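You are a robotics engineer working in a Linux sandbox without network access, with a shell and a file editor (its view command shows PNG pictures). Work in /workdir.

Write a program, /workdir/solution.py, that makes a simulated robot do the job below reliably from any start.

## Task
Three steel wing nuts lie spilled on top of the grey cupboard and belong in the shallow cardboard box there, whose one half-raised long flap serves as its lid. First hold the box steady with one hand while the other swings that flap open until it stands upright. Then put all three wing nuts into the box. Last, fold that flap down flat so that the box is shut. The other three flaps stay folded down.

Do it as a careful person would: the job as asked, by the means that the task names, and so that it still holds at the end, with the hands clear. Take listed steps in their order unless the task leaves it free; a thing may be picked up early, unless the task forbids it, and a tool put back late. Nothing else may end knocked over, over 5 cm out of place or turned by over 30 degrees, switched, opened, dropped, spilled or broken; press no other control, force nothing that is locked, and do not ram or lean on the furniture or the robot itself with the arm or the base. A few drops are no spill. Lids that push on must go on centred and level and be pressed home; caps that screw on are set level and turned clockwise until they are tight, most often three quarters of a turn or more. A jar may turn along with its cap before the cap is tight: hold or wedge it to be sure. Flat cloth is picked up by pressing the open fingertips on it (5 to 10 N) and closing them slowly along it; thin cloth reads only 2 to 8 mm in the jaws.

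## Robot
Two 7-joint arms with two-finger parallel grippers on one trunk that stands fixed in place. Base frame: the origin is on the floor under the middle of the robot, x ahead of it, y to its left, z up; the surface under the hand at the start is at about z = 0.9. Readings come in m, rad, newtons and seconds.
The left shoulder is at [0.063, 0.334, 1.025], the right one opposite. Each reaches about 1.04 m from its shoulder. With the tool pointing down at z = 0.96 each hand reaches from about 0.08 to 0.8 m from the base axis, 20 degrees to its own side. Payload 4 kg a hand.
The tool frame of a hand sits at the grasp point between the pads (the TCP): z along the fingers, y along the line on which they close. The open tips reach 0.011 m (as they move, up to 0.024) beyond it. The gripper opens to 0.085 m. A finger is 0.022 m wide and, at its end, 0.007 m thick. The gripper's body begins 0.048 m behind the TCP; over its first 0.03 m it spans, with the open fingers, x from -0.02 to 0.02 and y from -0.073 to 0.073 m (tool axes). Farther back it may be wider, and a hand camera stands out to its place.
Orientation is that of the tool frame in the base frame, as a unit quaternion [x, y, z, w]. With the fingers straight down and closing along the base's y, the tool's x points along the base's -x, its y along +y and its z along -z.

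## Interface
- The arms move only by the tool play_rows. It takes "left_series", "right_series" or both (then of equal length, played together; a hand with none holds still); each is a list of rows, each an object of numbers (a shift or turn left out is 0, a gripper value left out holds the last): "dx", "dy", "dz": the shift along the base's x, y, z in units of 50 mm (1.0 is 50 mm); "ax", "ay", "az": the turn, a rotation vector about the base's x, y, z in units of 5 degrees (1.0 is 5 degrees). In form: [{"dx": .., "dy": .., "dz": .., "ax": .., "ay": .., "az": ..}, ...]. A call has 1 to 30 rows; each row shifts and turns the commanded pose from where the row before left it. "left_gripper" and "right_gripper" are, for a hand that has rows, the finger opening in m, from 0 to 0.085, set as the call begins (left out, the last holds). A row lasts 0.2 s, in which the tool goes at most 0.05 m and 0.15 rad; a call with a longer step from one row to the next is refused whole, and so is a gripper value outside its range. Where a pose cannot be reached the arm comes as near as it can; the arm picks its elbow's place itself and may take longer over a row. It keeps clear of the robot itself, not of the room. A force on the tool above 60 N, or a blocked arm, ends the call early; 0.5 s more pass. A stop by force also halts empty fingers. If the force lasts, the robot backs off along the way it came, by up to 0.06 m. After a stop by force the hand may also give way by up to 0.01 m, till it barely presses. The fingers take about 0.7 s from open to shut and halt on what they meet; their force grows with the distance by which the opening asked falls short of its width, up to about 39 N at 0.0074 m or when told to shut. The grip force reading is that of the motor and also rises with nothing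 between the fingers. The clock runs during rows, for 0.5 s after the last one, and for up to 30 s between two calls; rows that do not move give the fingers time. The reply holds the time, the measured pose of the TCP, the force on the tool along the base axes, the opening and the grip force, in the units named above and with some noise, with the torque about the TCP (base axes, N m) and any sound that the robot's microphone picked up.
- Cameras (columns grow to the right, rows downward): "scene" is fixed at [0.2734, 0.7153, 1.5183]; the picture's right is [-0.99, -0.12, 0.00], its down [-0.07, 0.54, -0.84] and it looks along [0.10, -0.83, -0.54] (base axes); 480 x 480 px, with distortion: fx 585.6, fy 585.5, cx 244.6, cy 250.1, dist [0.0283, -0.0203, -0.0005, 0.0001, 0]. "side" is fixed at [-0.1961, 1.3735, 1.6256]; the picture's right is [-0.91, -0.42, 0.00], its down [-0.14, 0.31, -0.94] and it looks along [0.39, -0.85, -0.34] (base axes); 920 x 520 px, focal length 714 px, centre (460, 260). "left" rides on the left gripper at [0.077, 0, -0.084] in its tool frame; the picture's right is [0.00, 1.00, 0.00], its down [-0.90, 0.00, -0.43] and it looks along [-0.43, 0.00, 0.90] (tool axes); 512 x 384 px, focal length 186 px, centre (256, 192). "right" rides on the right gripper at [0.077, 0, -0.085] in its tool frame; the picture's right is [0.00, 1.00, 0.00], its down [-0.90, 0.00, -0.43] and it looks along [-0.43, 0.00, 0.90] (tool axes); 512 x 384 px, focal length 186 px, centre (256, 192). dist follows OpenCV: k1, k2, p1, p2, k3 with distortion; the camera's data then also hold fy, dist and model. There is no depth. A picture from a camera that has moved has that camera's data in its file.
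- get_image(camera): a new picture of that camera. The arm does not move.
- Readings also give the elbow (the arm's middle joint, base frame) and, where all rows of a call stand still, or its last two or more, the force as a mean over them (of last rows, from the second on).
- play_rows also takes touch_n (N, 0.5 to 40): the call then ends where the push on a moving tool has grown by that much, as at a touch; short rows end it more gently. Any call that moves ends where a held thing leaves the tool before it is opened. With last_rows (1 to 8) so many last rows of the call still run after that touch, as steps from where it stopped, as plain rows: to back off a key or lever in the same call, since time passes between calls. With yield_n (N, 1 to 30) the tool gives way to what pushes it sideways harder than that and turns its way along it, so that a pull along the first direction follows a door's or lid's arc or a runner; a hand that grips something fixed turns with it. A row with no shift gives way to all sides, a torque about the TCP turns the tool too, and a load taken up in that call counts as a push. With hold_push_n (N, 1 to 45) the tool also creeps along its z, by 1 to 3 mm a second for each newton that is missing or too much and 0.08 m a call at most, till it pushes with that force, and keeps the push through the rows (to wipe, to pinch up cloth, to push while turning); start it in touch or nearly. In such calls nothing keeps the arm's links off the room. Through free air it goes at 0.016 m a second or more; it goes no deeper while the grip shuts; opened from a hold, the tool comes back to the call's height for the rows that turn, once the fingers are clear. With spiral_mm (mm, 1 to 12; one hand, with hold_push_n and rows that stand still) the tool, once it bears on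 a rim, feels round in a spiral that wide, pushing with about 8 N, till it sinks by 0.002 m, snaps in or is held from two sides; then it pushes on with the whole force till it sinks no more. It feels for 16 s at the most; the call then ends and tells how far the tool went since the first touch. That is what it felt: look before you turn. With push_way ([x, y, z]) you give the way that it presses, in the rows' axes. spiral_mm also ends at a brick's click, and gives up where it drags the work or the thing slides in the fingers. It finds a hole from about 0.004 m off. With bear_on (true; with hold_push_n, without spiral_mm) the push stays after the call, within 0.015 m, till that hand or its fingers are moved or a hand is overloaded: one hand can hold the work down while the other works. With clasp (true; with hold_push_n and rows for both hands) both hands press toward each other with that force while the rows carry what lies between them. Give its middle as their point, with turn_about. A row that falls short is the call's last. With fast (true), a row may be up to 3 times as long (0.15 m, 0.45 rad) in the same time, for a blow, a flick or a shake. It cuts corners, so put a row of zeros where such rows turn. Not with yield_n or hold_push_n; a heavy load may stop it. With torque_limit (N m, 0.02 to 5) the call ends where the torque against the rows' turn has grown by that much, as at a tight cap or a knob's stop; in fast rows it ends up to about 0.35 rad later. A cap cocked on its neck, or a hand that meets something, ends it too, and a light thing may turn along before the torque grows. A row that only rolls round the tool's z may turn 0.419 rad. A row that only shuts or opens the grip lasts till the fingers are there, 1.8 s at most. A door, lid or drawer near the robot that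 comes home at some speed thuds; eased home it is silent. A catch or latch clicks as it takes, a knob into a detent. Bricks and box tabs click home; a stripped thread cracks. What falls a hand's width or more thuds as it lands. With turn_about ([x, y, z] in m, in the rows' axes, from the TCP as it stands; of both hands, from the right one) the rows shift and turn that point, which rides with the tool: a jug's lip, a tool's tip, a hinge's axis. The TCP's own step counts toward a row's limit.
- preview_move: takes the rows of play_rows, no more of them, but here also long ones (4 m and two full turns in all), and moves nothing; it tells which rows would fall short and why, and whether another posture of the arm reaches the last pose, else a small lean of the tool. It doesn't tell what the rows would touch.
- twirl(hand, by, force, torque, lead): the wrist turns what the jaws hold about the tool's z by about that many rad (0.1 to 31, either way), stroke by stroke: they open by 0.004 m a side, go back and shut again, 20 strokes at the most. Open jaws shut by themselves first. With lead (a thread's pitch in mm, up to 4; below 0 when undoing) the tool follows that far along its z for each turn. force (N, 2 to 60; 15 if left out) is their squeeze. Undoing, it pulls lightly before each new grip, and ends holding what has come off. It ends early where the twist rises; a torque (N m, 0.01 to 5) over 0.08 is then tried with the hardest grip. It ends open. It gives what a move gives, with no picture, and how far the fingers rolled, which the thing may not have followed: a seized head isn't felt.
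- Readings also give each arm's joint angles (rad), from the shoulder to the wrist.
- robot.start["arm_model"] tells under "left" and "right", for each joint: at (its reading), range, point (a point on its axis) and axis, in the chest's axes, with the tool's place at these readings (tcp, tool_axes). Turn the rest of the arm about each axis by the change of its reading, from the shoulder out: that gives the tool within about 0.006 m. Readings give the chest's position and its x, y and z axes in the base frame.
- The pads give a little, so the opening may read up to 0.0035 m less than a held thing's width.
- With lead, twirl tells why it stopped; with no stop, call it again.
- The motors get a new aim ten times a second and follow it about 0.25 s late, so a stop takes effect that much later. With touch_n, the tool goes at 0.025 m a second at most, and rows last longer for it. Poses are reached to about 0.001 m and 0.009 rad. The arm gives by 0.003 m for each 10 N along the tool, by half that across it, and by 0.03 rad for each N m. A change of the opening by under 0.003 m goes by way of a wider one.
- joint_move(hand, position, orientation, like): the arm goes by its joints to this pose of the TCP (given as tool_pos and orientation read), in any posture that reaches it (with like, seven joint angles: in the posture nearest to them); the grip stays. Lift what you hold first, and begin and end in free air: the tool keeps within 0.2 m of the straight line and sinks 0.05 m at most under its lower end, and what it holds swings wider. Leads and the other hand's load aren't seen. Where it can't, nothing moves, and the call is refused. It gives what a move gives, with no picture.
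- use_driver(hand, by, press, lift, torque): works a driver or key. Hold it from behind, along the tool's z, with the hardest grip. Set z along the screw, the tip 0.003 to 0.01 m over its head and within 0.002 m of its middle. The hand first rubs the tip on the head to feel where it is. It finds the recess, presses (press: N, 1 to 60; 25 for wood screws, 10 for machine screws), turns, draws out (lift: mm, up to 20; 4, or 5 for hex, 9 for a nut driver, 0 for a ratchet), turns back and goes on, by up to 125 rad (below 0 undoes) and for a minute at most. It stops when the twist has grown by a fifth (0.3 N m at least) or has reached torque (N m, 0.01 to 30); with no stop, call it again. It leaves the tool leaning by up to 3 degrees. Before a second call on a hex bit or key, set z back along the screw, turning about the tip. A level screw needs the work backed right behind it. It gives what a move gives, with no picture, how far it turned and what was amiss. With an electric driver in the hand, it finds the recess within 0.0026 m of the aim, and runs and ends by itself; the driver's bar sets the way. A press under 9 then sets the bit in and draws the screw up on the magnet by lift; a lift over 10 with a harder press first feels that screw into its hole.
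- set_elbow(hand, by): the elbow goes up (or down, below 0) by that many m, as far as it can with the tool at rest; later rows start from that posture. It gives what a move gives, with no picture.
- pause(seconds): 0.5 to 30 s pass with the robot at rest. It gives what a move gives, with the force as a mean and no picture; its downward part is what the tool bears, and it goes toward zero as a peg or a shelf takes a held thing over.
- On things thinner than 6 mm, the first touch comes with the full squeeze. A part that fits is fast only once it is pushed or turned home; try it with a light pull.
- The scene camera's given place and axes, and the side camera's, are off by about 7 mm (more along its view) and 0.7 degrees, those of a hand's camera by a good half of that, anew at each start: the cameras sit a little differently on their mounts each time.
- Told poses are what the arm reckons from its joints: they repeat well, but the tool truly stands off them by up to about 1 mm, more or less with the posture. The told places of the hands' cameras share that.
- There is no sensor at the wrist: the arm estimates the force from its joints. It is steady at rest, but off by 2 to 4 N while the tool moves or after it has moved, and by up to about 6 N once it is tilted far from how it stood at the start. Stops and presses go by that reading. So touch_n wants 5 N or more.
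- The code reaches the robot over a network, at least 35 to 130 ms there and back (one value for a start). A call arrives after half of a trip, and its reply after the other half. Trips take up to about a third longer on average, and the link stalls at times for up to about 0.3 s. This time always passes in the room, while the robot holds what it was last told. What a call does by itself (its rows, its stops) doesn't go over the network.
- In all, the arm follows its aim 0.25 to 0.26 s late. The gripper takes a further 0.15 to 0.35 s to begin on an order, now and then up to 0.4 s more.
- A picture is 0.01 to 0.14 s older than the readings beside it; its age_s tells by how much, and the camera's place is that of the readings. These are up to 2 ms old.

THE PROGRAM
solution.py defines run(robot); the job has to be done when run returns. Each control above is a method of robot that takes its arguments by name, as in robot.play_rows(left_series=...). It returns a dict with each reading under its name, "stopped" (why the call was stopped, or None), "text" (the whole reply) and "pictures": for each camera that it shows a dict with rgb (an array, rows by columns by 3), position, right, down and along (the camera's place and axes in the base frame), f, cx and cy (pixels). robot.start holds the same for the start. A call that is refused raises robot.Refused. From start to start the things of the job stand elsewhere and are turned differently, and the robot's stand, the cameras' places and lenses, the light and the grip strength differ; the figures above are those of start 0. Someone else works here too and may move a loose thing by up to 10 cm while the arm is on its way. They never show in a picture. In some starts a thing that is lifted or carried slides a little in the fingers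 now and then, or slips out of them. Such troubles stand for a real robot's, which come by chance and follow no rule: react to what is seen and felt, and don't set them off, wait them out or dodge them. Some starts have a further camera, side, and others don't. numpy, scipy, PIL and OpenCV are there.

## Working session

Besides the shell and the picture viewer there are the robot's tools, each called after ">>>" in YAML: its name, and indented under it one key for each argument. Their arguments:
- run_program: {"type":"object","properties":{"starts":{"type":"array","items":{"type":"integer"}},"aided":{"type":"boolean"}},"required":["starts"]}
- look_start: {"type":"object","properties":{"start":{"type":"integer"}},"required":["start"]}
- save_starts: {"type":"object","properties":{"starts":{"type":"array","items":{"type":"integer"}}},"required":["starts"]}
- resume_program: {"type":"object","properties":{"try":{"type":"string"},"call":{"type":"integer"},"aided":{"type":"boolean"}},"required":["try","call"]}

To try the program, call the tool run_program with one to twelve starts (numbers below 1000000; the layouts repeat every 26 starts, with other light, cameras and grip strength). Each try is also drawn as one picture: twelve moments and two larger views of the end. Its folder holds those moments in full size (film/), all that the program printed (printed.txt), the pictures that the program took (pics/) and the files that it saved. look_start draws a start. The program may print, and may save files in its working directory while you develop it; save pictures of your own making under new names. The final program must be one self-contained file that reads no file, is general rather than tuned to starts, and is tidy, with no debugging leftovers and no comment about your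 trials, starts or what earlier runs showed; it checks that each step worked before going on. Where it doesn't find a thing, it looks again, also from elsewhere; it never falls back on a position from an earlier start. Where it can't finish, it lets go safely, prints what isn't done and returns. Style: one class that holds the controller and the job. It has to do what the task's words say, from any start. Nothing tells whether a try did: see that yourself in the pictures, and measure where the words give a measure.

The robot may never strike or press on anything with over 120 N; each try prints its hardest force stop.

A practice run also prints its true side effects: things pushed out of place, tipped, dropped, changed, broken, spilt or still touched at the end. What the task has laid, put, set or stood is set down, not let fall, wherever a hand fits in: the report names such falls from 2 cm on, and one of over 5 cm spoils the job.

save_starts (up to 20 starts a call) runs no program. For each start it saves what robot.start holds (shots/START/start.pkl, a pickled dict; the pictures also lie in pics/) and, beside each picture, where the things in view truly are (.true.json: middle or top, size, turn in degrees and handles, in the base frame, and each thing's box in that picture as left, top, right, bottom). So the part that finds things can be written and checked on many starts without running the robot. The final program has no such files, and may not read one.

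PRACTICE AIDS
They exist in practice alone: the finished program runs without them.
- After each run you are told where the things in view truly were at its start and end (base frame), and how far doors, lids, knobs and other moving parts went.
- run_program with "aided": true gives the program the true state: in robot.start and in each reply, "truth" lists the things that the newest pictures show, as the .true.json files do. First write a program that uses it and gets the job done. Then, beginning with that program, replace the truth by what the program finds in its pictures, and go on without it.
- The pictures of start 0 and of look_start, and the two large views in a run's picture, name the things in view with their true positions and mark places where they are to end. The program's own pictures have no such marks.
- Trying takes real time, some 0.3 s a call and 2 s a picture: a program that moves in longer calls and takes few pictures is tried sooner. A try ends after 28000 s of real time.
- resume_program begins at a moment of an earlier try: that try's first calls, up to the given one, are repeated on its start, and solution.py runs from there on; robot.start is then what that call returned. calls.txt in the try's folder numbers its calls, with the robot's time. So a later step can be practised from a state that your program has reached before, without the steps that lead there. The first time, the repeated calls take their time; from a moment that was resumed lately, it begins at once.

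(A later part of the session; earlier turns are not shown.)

View /workdir/dev/place5201.png

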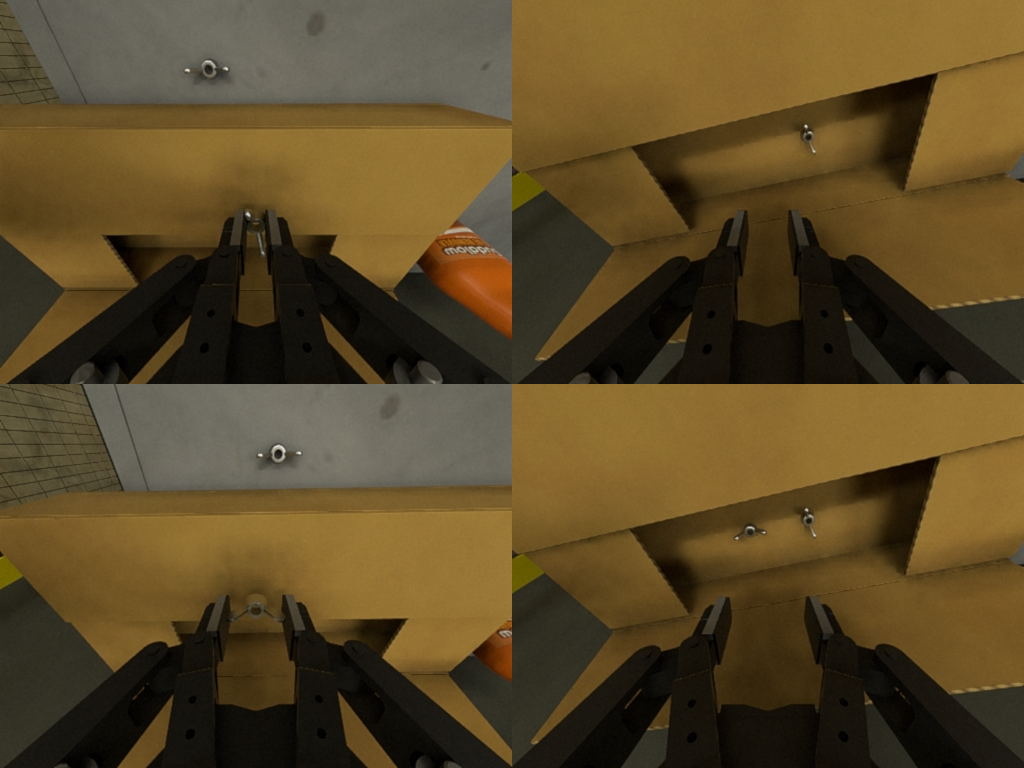

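>>> run_program:
  starts: [105,113,2619,2620,2622,2624,2625]

```text
start 105: the program ran to its end; ended at 214 s after 117 calls; force stops 0; side effects: none; picture: runs/025_start105/film.png
truly, at the start (base frame, m): sample carton middle [0.56, -0.148, 0.937], turned 90.0 degrees; sample carton front flap middle [0.629, -0.148, 1.011], turned to 45.0 degrees (shut 90.0, open 0.0); wing nut middle [0.427, -0.152, 0.91], turned 92.0 degrees; sample carton top [0.56, -0.148, 0.908], turned 90.0 degrees; wing nut middle [0.492, 0.119, 0.91], turned 168.0 degrees; wing nut middle [0.394, 0.081, 0.91], turned 61.0 degrees; sample carton back flap middle [0.504, -0.148, 0.982], turned to 84.0 degrees (shut 90.0, open 0.0); sample carton left flap middle [0.56, -0.311, 0.972], turned to 89.4 degrees (shut 90.0, open 0.0); glue remover spray trigger middle [0.62, 0.173, 1.08], turned to -0.0 degrees (shut 0.0, open 20.0); measuring jug middle [0.43, 0.303, 0.972], turned -90.0 degrees; sample carton right flap middle [0.56, 0.015, 0.972], turned to 89.4 degrees (shut 90.0, open 0.0); glue remover spray middle [0.62, 0.143, 1.012], turned -90.0 degrees; gear oil bottle middle [0.45, 0.482, 1.011], turned -90.0 degrees
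truly, at the end (base frame, m): sample carton middle [0.56, -0.148, 0.937], turned 90.0 degrees; sample carton front flap middle [0.615, -0.148, 0.977], turned to 90.6 degrees (shut 90.0, open 0.0); wing nut middle [0.608, -0.17, 0.918], turned 91.0 degrees; sample carton top [0.56, -0.148, 0.908], turned 90.0 degrees; wing nut middle [0.593, -0.208, 0.918], turned -90.0 degrees; wing nut middle [0.603, -0.111, 0.918], turned 15.0 degrees; measuring jug middle [0.43, 0.303, 0.972], turned -90.0 degrees; gear oil bottle middle [0.45, 0.482, 1.011], turned -90.0 degrees; sample carton left flap middle [0.56, -0.311, 0.972], turned to 90.0 degrees (shut 90.0, open 0.0); sample carton back flap middle [0.504, -0.148, 0.977], turned to 90.4 degrees (shut 90.0, open 0.0); glue remover spray trigger middle [0.62, 0.173, 1.08], turned to -0.0 degrees (shut 0.0, open 20.0); funnel middle [0.63, 0.402, 0.962], turned -90.0 degrees; glue remover spray middle [0.62, 0.143, 1.012], turned -90.0 degrees
truly, parts that move: sample carton front flap turns from 90 (shut) to 0 (open) degrees: 45 at the start, -0.5 to 90.6 on the way, 90.6 at the end; sample carton back flap turns from 90 (shut) to 0 (open) degrees: 84 at the start, 84 to 90.6 on the way, 90.4 at the end; sample carton left flap turns from 90 (shut) to 0 (open) degrees: 89.4 at the start, 89.4 to 90.1 on the way, 90 at the end; glue remover spray trigger turns from 0 (shut) to 20 (open) degrees: -0 at the start, -0 to -0 on the way, -0 at the end; sample carton right flap turns from 90 (shut) to 0 (open) degrees: 89.4 at the start, 89.4 to 90.1 on the way, 90 at the end

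start 113: the program ran to its end; ended at 212 s after 116 calls; force stops 0; side effects: none; picture: runs/025_start113/film.png
truly, at the start (base frame, m): sample carton middle [0.528, -0.182, 0.937], turned 85.0 degrees; sample carton front flap middle [0.597, -0.188, 1.011], turned to 45.0 degrees (shut 90.0, open 0.0); wing nut middle [0.338, -0.076, 0.91], turned 58.0 degrees; sample carton top [0.528, -0.182, 0.908], turned 85.0 degrees; wing nut middle [0.359, -0.225, 0.91], turned -11.0 degrees; wing nut middle [0.517, 0.158, 0.91], turned 55.0 degrees; sample carton back flap middle [0.473, -0.177, 0.982], turned to 84.0 degrees (shut 90.0, open 0.0); sample carton right flap middle [0.543, -0.019, 0.972], turned to 89.4 degrees (shut 90.0, open 0.0); sample carton left flap middle [0.513, -0.344, 0.972], turned to 89.4 degrees (shut 90.0, open 0.0); glue remover spray trigger middle [0.62, 0.182, 1.08], turned to -0.0 degrees (shut 0.0, open 20.0); glue remover spray middle [0.62, 0.152, 1.012], turned -90.0 degrees; measuring jug middle [0.43, 0.312, 0.972], turned -90.0 degrees; lid middle [0.45, 0.491, 1.115], turned -90.0 degrees
truly, at the end (base frame, m): sample carton middle [0.529, -0.181, 0.937], turned 85.0 degrees; sample carton front flap middle [0.585, -0.186, 0.977], turned to 90.6 degrees (shut 90.0, open 0.0); wing nut middle [0.583, -0.153, 0.918], turned 174.0 degrees; sample carton top [0.529, -0.181, 0.908], turned 85.0 degrees; wing nut middle [0.565, -0.187, 0.918], turned -5.0 degrees; wing nut middle [0.573, -0.226, 0.918], turned -7.0 degrees; lid middle [0.45, 0.491, 1.115], turned -90.0 degrees; measuring jug middle [0.43, 0.312, 0.972], turned -90.0 degrees; gear oil bottle middle [0.45, 0.491, 1.011], turned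 -90.0 degrees; sample carton left flap middle [0.514, -0.343, 0.972], turned to 90.0 degrees (shut 90.0, open 0.0); sample carton back flap middle [0.474, -0.176, 0.977], turned to 90.4 degrees (shut 90.0, open 0.0); glue remover spray trigger middle [0.62, 0.182, 1.08], turned to -0.0 degrees (shut 0.0, open 20.0); glue remover spray middle [0.62, 0.152, 1.012], turned -90.0 degrees; funnel middle [0.63, 0.411, 0.962], turned -90.0 degrees
truly, parts that move: sample carton front flap turns from 90 (shut) to 0 (open) degrees: 45 at the start, -2 to 90.6 on the way, 90.6 at the end; sample carton back flap turns from 90 (shut) to 0 (open) degrees: 84 at the start, 84 to 90.6 on the way, 90.4 at the end; sample carton right flap turns from 90 (shut) to 0 (open) degrees: 89.4 at the start, 89.4 to 90 on the way, 90 at the end; sample carton left flap turns from 90 (shut) to 0 (open) degrees: 89.4 at the start, 89.4 to 90 on the way, 90 at the end; glue remover spray trigger turns from 0 (shut) to 20 (open) degrees: -0 at the start, -0 to -0 on the way, -0 at the end

start 2619: the program ran to its end; ended at 197 s after 114 calls; force stops 0; side effects: none; picture: runs/025_start2619/film.png
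truly, at the start (base frame, m): sample carton middle [0.541, -0.017, 0.937], turned 95.0 degrees; sample carton front flap middle [0.61, -0.011, 1.011], turned to 45.0 degrees (shut 90.0, open 0.0); wing nut middle [0.338, 0.047, 0.91], turned 145.0 degrees; sample carton top [0.541, -0.017, 0.908], turned 95.0 degrees; wing nut middle [0.358, 0.152, 0.91], turned -125.0 degrees; wing nut middle [0.372, -0.008, 0.91], turned -73.0 degrees; sample carton back flap middle [0.485, -0.021, 0.982], turned to 84.0 degrees (shut 90.0, open 0.0); sample carton left flap middle [0.554, -0.179, 0.972], turned to 89.4 degrees (shut 90.0, open 0.0); glue remover spray trigger middle [0.562, 0.321, 1.08], turned to -0.0 degrees (shut 0.0, open 20.0); sample carton right flap middle [0.528, 0.146, 0.972], turned to 89.4 degrees (shut 90.0, open 0.0); glue remover spray middle [0.562, 0.291, 1.012], turned -90.0 degrees; measuring jug middle [0.372, 0.451, 0.972], turned -90.0 degrees
truly, at the end (base frame, m): sample carton middle [0.541, -0.017, 0.937], turned 95.0 degrees; sample carton front flap middle [0.596, -0.012, 0.977], turned to 90.6 degrees (shut 90.0, open 0.0); wing nut middle [0.59, -0.049, 0.918], turned -176.0 degrees; wing nut middle [0.581, 0.024, 0.918], turned -150.0 degrees; wing nut middle [0.582, -0.002, 0.918], turned -85.0 degrees; measuring jug middle [0.372, 0.451, 0.972], turned -90.0 degrees; glue remover spray trigger middle [0.562, 0.321, 1.08], turned to -0.0 degrees (shut 0.0, open 20.0); lid middle [0.392, 0.63, 1.115], turned -90.0 degrees; glue remover spray middle [0.562, 0.291, 1.012], turned -90.0 degrees; gear oil bottle middle [0.392, 0.63, 1.011], turned -90.0 degrees; sample carton right flap middle [0.528, 0.146, 0.972], turned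 to 90.0 degrees (shut 90.0, open 0.0); sample carton left flap middle [0.554, -0.179, 0.972], turned to 90.0 degrees (shut 90.0, open 0.0); sample carton back flap middle [0.486, -0.021, 0.977], turned to 90.4 degrees (shut 90.0, open 0.0)
truly, parts that move: sample carton front flap turns from 90 (shut) to 0 (open) degrees: 45 at the start, -0.5 to 90.6 on the way, 90.6 at the end; sample carton back flap turns from 90 (shut) to 0 (open) degrees: 84 at the start, 84 to 90.6 on the way, 90.4 at the end; sample carton left flap turns from 90 (shut) to 0 (open) degrees: 89.4 at the start, 89.4 to 90.1 on the way, 90 at the end; glue remover spray trigger turns from 0 (shut) to 20 (open) degrees: -0 at the start, -0 to -0 on the way, -0 at the end; sample carton right flap turns from 90 (shut) to 0 (open) degrees: 89.4 at the start, 89.4 to 90.1 on the way, 90 at the end

start 2620: the program ran to its end; ended at 199 s after 116 calls; force stops 0; side effects: none; picture: runs/025_start2620/film.png
truly, at the start (base frame, m): sample carton middle [0.609, -0.1, 0.937], turned 90.0 degrees; sample carton front flap middle [0.678, -0.1, 1.011], turned to 45.0 degrees (shut 90.0, open 0.0); wing nut middle [0.379, -0.185, 0.91], turned 90.0 degrees; wing nut middle [0.349, 0.108, 0.91], turned -23.0 degrees; wing nut middle [0.384, -0.119, 0.91], turned -67.0 degrees; sample carton back flap middle [0.553, -0.1, 0.982], turned to 84.0 degrees (shut 90.0, open 0.0); sample carton left flap middle [0.609, -0.263, 0.972], turned to 89.4 degrees (shut 90.0, open 0.0); sample carton right flap middle [0.609, 0.063, 0.972], turned to 89.4 degrees (shut 90.0, open 0.0); glue remover spray trigger middle [0.669, 0.221, 1.08], turned to -0.0 degrees (shut 0.0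, open 20.0); glue remover spray middle [0.669, 0.19, 1.012], turned -90.0 degrees; measuring jug middle [0.479, 0.35, 0.972], turned -90.0 degrees
truly, at the end (base frame, m): sample carton middle [0.61, -0.101, 0.937], turned 90.0 degrees; sample carton front flap middle [0.665, -0.101, 0.977], turned to 90.6 degrees (shut 90.0, open 0.0); wing nut middle [0.658, -0.138, 0.918], turned -180.0 degrees; sample carton top [0.61, -0.101, 0.908], turned 90.0 degrees; wing nut middle [0.658, -0.067, 0.918], turned 1.0 degrees; wing nut middle [0.644, -0.102, 0.918], turned 0.0 degrees; measuring jug middle [0.479, 0.35, 0.972], turned -90.0 degrees; lid middle [0.499, 0.53, 1.115], turned -90.0 degrees; gear oil bottle middle [0.499, 0.53, 1.011], turned -90.0 degrees; sample carton left flap middle [0.61, -0.264, 0.972], turned to 90.0 degrees (shut 90.0, open 0.0); sample carton back flap middle [0.554, -0.101, 0.977], turned to 90.4 degrees (shut 90.0, open 0.0); glue remover spray trigger middle [0.669, 0.221, 1.08], turned to -0.0 degrees (shut 0.0, open 20.0)
truly, parts that move: sample carton front flap turns from 90 (shut) to 0 (open) degrees: 45 at the start, -0.1 to 90.6 on the way, 90.6 at the end; sample carton back flap turns from 90 (shut) to 0 (open) degrees: 84 at the start, 84 to 90.6 on the way, 90.4 at the end; sample carton left flap turns from 90 (shut) to 0 (open) degrees: 89.4 at the start, 89.4 to 90.1 on the way, 90 at the end; sample carton right flap turns from 90 (shut) to 0 (open) degrees: 89.4 at the start, 89.4 to 90.1 on the way, 90 at the end; glue remover spray trigger turns from 0 (shut) to 20 (open) degrees: -0 at the start, -0 to -0 on the way, -0 at the end

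start 2622: the program ran to its end; ended at 203 s after 114 calls; force stops 0; side effects: none; picture: runs/025_start2622/film.png
truly, at the start (base frame, m): sample carton middle [0.681, -0.137, 0.937], turned 88.0 degrees; sample carton front flap middle [0.75, -0.139, 1.011], turned to 45.0 degrees (shut 90.0, open 0.0); wing nut middle [0.418, -0.223, 0.91], turned -173.0 degrees; wing nut middle [0.473, -0.094, 0.91], turned 70.0 degrees; wing nut middle [0.405, 0.246, 0.91], turned -37.0 degrees; glue remover spray trigger middle [0.67, 0.235, 1.08], turned to -0.0 degrees (shut 0.0, open 20.0); measuring jug middle [0.48, 0.365, 0.972], turned -90.0 degrees; sample carton back flap middle [0.625, -0.135, 0.982], turned to 84.0 degrees (shut 90.0, open 0.0); glue remover spray middle [0.67, 0.205, 1.012], turned -90.0 degrees; sample carton right flap middle [0.686, 0.026, 0.972], turned to 89.4 degrees (shut 90.0, open 0.0); sample carton left flap middle [0.676, -0.3, 0.972], turned to 89.4 degrees (shut 90.0, open 0.0)
truly, at the end (base frame, m): sample carton middle [0.68, -0.137, 0.937], turned 88.0 degrees; sample carton front flap middle [0.736, -0.138, 0.977], turned to 90.6 degrees (shut 90.0, open 0.0); wing nut middle [0.729, -0.139, 0.918], turned 177.0 degrees; wing nut middle [0.727, -0.175, 0.918], turned 178.0 degrees; wing nut middle [0.73, -0.103, 0.918], turned -2.0 degrees; measuring jug middle [0.48, 0.365, 0.972], turned -90.0 degrees; lid middle [0.5, 0.544, 1.115], turned -90.0 degrees; gear oil bottle middle [0.5, 0.544, 1.011], turned -90.0 degrees; glue remover spray trigger middle [0.67, 0.235, 1.08], turned to -0.0 degrees (shut 0.0, open 20.0)
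truly, parts that move: sample carton front flap turns from 90 (shut) to 0 (open) degrees: 45 at the start, -1.8 to 90.6 on the way, 90.6 at the end; glue remover spray trigger turns from 0 (shut) to 20 (open) degrees: -0 at the start, -0 to -0 on the way, -0 at the end; sample carton back flap turns from 90 (shut) to 0 (open) degrees: 84 at the start, 84 to 90.6 on the way, 90.4 at the end; sample carton right flap turns from 90 (shut) to 0 (open) degrees: 89.4 at the start, 89.4 to 90.1 on the way, 90 at the end; sample carton left flap turns from 90 (shut) to 0 (open) degrees: 89.4 at the start, 89.4 to 90.1 on the way, 90 at the end

start 2624: the program ran to its end; ended at 203 s after 117 calls; force stops 0; side effects: none; picture: runs/025_start2624/film.png
truly, at the start (base frame, m): sample carton middle [0.56, -0.084, 0.937], turned 90.0 degrees; sample carton front flap middle [0.629, -0.084, 1.011], turned to 45.0 degrees (shut 90.0, open 0.0); wing nut middle [0.402, -0.192, 0.91], turned -169.0 degrees; sample carton top [0.56, -0.084, 0.908], turned 90.0 degrees; wing nut middle [0.384, 0.061, 0.91], turned 157.0 degrees; wing nut middle [0.501, 0.218, 0.91], turned 177.0 degrees; sample carton back flap middle [0.504, -0.084, 0.982], turned to 84.0 degrees (shut 90.0, open 0.0); sample carton left flap middle [0.56, -0.247, 0.972], turned to 89.4 degrees (shut 90.0, open 0.0); sample carton right flap middle [0.56, 0.079, 0.972], turned to 89.4 degrees (shut 90.0, open 0.0); glue remover spray trigger middle [0.62, 0.237, 1.08], turned to -0.0 degrees (shut 0.0, open 20.0); glue remover spray middle [0.62, 0.207, 1.012], turned -90.0 degrees; measuring jug middle [0.43, 0.367, 0.972], turned -90.0 degrees
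truly, at the end (base frame, m): sample carton middle [0.559, -0.084, 0.937], turned 90.0 degrees; sample carton front flap middle [0.615, -0.084, 0.977], turned to 90.6 degrees (shut 90.0, open 0.0); wing nut middle [0.604, -0.121, 0.918], turned -179.0 degrees; sample carton top [0.559, -0.084, 0.908], turned 90.0 degrees; wing nut middle [0.606, -0.049, 0.918], turned 179.0 degrees; wing nut middle [0.605, -0.086, 0.918], turned -179.0 degrees; measuring jug middle [0.43, 0.367, 0.972], turned -90.0 degrees; gear oil bottle middle [0.45, 0.546, 1.011], turned -90.0 degrees; glue remover spray trigger middle [0.62, 0.237, 1.08], turned to -0.0 degrees (shut 0.0, open 20.0); sample carton left flap middle [0.56, -0.247, 0.972], turned to 90.0 degrees (shut 90.0, open 0.0); sample carton back flap middle [0.504, -0.084, 0.977], turned to 90.4 degrees (shut 90.0, open 0.0); glue remover spray middle [0.62, 0.207, 1.012], turned -90.0 degrees; sample carton right flap middle [0.559, 0.079, 0.972], turned to 90.0 degrees (shut 90.0, open 0.0)
truly, parts that move: sample carton front flap turns from 90 (shut) to 0 (open) degrees: 45 at the start, 0.2 to 90.6 on the way, 90.6 at the end; sample carton back flap turns from 90 (shut) to 0 (open) degrees: 84 at the start, 84 to 90.6 on the way, 90.4 at the end; sample carton left flap turns from 90 (shut) to 0 (open) degrees: 89.4 at the start, 89.4 to 90.1 on the way, 90 at the end; sample carton right flap turns from 90 (shut) to 0 (open) degrees: 89.4 at the start, 89.4 to 90.1 on the way, 90 at the end; glue remover spray trigger turns from 0 (shut) to 20 (open) degrees: -0 at the start, -0 to -0 on the way, -0 at the end

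start 2625: the program ran to its end; ended at 247 s after 143 calls; force stops 0; side effects: none; picture: runs/025_start2625/film.png
truly, at the start (base frame, m): sample carton middle [0.56, -0.13, 0.937], turned 90.0 degrees; sample carton front flap middle [0.629, -0.13, 1.011], turned to 45.0 degrees (shut 90.0, open 0.0); wing nut middle [0.304, -0.05, 0.91], turned -86.0 degrees; sample carton top [0.56, -0.13, 0.908], turned 90.0 degrees; wing nut middle [0.401, 0.122, 0.91], turned 171.0 degrees; wing nut middle [0.333, 0.234, 0.91], turned -164.0 degrees; glue remover spray trigger middle [0.62, 0.19, 1.08], turned to -0.0 degrees (shut 0.0, open 20.0); sample carton right flap middle [0.56, 0.033, 0.972], turned to 89.4 degrees (shut 90.0, open 0.0); measuring jug middle [0.43, 0.32, 0.972], turned -90.0 degrees; sample carton back flap middle [0.504, -0.13, 0.982], turned to 84.0 degrees (shut 90.0, open 0.0); glue remover spray middle [0.62, 0.16, 1.012], turned -90.0 degrees; sample carton left flap middle [0.56, -0.293, 0.972], turned to 89.4 degrees (shut 90.0, open 0.0); lid middle [0.45, 0.5, 1.115], turned -90.0 degrees; gear oil bottle middle [0.45, 0.5, 1.011], turned -90.0 degrees
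truly, at the end (base frame, m): sample carton middle [0.56, -0.13, 0.937], turned 90.0 degrees; sample carton front flap middle [0.616, -0.13, 0.977], turned to 90.6 degrees (shut 90.0, open 0.0); wing nut middle [0.598, -0.119, 0.918], turned -89.0 degrees; sample carton top [0.56, -0.13, 0.908], turned 90.0 degrees; wing nut middle [0.606, -0.169, 0.918], turned 179.0 degrees; wing nut middle [0.603, -0.095, 0.918], turned 180.0 degrees; lid middle [0.45, 0.5, 1.115], turned -90.0 degrees; measuring jug middle [0.43, 0.32, 0.972], turned -90.0 degrees; gear oil bottle middle [0.45, 0.5, 1.011], turned -90.0 degrees; sample carton left flap middle [0.56, -0.293, 0.972], turned to 90.0 degrees (shut 90.0, open 0.0); sample carton back flap middle [0.505, -0.13, 0.977], turned to 90.4 degrees (shut 90.0, open 0.0); glue remover spray trigger middle [0.62, 0.19, 1.08], turned to -0.0 degrees (shut 0.0, open 20.0); glue remover spray middle [0.62, 0.16, 1.012], turned -90.0 degrees
truly, parts that move: sample carton front flap turns from 90 (shut) to 0 (open) degrees: 45 at the start, -0.6 to 90.6 on the way, 90.6 at the end; glue remover spray trigger turns from 0 (shut) to 20 (open) degrees: -0 at the start, -0 to -0 on the way, -0 at the end; sample carton right flap turns from 90 (shut) to 0 (open) degrees: 89.4 at the start, 89.4 to 90.1 on the way, 90 at the end; sample carton back flap turns from 90 (shut) to 0 (open) degrees: 84 at the start, 84 to 90.6 on the way, 90.4 at the end; sample carton left flap turns from 90 (shut) to 0 (open) degrees: 89.4 at the start, 89.4 to 90.1 on the way, 90 at the end
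```

```bash
cd /workdir && cat > dev/timing.py <<'E'
import glob,sys
for d in sorted(glob.glob('/workdir/runs/'+sys.argv[1]+'*')):
    rows=[l.split() for l in open(d+'/calls.txt')]
    t=0;out=[]
    for r in rows:
        dt=float(r[1])-t;t=float(r[1]);k=r[3]
        out.append('I' if k=='get_image' else ('J' if k=='joint_move' else '%.1f'%dt))
    print(d.split('/')[-1],len(rows),repr(open(d+'/printed.txt').read()));print('  ',' '.join(out[13:]))
E
python3 dev/timing.py 025; ls runs/025_start2625/pics | grep png | tr '\n' ' '
```

```text
025_start105 117 ''
   2.1 4.4 I 2.1 2.7 1.5 2.2 2.2 1.5 3.5 1.2 1.9 I 2.5 I 1.4 4.1 J 2.4 I I 2.4 I I 2.3 I 1.6 I I 5.0 2.0 3.8 I 4.3 1.1 2.1 2.2 1.2 2.6 I 2.0 3.0 2.2 1.6 1.0 I 4.5 2.4 I 2.2 1.3 2.2 2.2 1.2 2.8 I 2.0 2.8 1.9 1.6 1.0 I 4.4 2.7 4.7 I 1.4 1.9 2.2 2.0 1.2 4.7 I 2.1 2.7 2.0 1.6 1.3 I 4.1 J 2.0 I 2.6 I 4.4 3.8 0.7 2.0 4.1 1.1 3.6 I 2.0 I 2.8 3.9 5.9 2.2 2.6 I 1.8 I 2.1
025_start113 116 ''
   I 2.3 3.7 I 1.4 3.3 1.6 2.1 2.1 1.6 3.8 1.2 1.9 I 1.9 I 1.6 3.4 J 2.4 I I 2.5 I I 1.7 I 2.4 I I 4.4 3.8 I 1.6 1.3 2.0 2.3 1.2 4.7 I 2.3 2.8 2.1 1.6 1.0 I 3.3 4.7 I 2.2 1.3 2.0 2.3 2.0 3.9 I 2.1 2.8 2.1 1.6 1.6 I 5.4 J 2.2 I 1.4 1.3 2.0 2.2 1.3 2.1 I 2.2 2.8 2.3 1.8 1.4 I 3.0 1.8 I 1.9 I 3.8 3.8 0.9 2.2 4.2 1.3 3.6 I 1.9 I 2.2 4.0 6.1 1.4 2.8 I 2.0 I 2.1
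025_start2619 114 ''
   4.1 I 1.4 3.1 1.6 2.5 3.0 1.5 3.7 1.2 1.7 I 1.9 I 1.5 3.6 J 3.2 I I 2.3 I I 2.3 I 1.6 I I 4.9 2.2 I 2.0 1.1 2.3 2.6 1.2 2.4 I 2.0 2.8 2.0 1.5 1.0 I 3.7 2.7 3.0 I 1.5 1.2 2.2 2.1 1.2 2.6 I 2.0 2.8 2.0 1.5 1.0 I 4.4 3.4 I 2.5 1.2 1.9 2.2 1.1 2.5 I 2.0 2.5 2.0 1.6 1.0 I 3.5 3.0 I 2.6 I 4.4 4.0 0.8 2.2 4.0 1.1 3.6 I 1.9 I 2.0 4.0 5.7 1.6 2.9 I 2.0 I 2.3
025_start2620 116 ''
   I 3.0 4.0 I 1.5 2.9 1.6 2.4 2.8 2.3 3.6 1.1 1.8 I 2.5 I 1.4 4.2 3.1 I I 2.4 I I 1.7 I 2.3 I I 4.3 1.9 3.4 I 1.5 1.2 1.9 2.2 1.1 2.8 I 2.0 2.8 2.0 1.5 1.0 I 3.9 2.3 I 1.4 1.2 2.2 2.1 1.2 4.0 I 2.0 2.8 2.0 1.5 1.0 I 4.0 2.6 I 1.7 1.2 2.2 2.1 1.2 3.0 I 2.0 2.8 1.9 1.6 1.4 I 3.5 J 2.0 I 1.8 I 3.6 4.0 0.8 2.1 4.0 1.2 3.7 I 1.9 I 2.1 3.9 6.2 1.3 2.4 I 1.9 I 2.1
025_start2622 114 ''
   4.2 I 1.5 3.2 1.5 2.0 2.2 2.3 3.5 1.3 2.3 I 3.1 I 2.2 4.0 3.1 I I 1.8 I I 1.6 I 1.6 I I 4.1 2.8 3.8 I 2.6 1.1 2.0 2.2 1.1 3.8 I 2.0 2.9 2.0 1.6 0.9 I 4.8 3.5 I 2.1 1.2 2.1 2.2 1.1 4.5 I 2.0 2.8 2.2 1.5 1.0 I 4.2 J 2.0 I 1.6 1.2 1.9 2.0 1.2 2.4 I 2.0 2.8 2.0 1.5 1.1 I 3.9 2.8 I 2.4 I 4.4 4.0 0.8 2.0 3.8 1.1 3.9 I 2.2 I 2.2 3.9 6.4 1.4 2.4 I 2.5 I 2.1
025_start2624 117 ''
   2.4 4.4 I 2.1 3.0 1.5 2.0 2.3 1.6 3.6 1.2 1.9 I 2.5 I 1.5 4.1 J 2.3 I I 1.6 I I 2.3 I 2.3 I I 4.1 1.9 3.8 I 2.1 1.2 1.9 2.0 1.2 2.2 I 2.0 2.7 2.0 1.7 1.2 I 4.2 2.9 I 2.1 I 2.2 1.3 1.9 2.2 1.1 1.8 I 2.0 2.7 2.0 1.5 1.0 I 4.2 4.2 I 2.1 1.2 2.1 2.2 1.2 2.9 I 2.0 2.8 1.9 1.6 0.9 I 4.6 2.7 I 2.7 I 3.6 4.0 0.7 2.2 4.0 1.1 3.6 I 1.9 I 2.0 3.9 6.3 2.1 2.7 I 1.9 I 2.2
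025_start2625 143 ''
   3.0 3.8 I 1.4 2.9 1.6 2.2 2.9 1.6 3.6 1.2 1.8 I 2.0 I 1.5 3.3 J 2.4 I I 2.3 I I 1.7 I 2.4 I I 4.7 2.7 I 2.2 1.2 2.0 2.1 1.3 2.1 1.6 2.4 I 3.6 3.3 I 2.3 1.2 2.1 2.2 1.2 4.0 I 2.1 2.7 2.5 1.7 1.4 I 5.2 2.0 3.9 I 2.7 I 1.4 1.2 2.0 2.1 1.2 2.9 I 2.1 3.0 2.0 1.8 1.2 I 3.3 J 2.8 I I 2.6 I I 1.6 I 1.8 I I 4.6 J 3.5 I 2.9 1.9 2.0 2.2 1.2 2.4 I 2.0 2.5 2.0 1.7 1.0 I 3.4 2.8 I 1.9 I 3.7 3.8 0.8 1.9 5.0 1.1 3.6 I 1.8 I 2.9 4.7 5.4 1.4 2.8 I 1.8 I 2.0
000_left.png 000_right.png 000_scene.png 000_side.png 005_left.png 006_right.png 008_left.png 009_right.png 012_left.png 014_left.png 015_right.png 019_right.png 032_right.png 034_right.png 041_left.png 042_right.png 044_left.png 045_right.png 048_left.png 050_left.png 051_right.png 055_right.png 067_right.png 071_left.png 080_left.png 087_left.png 092_right.png 095_right.png 103_right.png 110_right.png 115_left.png 116_right.png 119_left.png 120_right.png 122_left.png 124_left.png 125_right.png 130_right.png 138_right.png 145_right.png 149_right.png 151_right.png 160_right.png 163_right.png 170_right.png 172_right.png 
```

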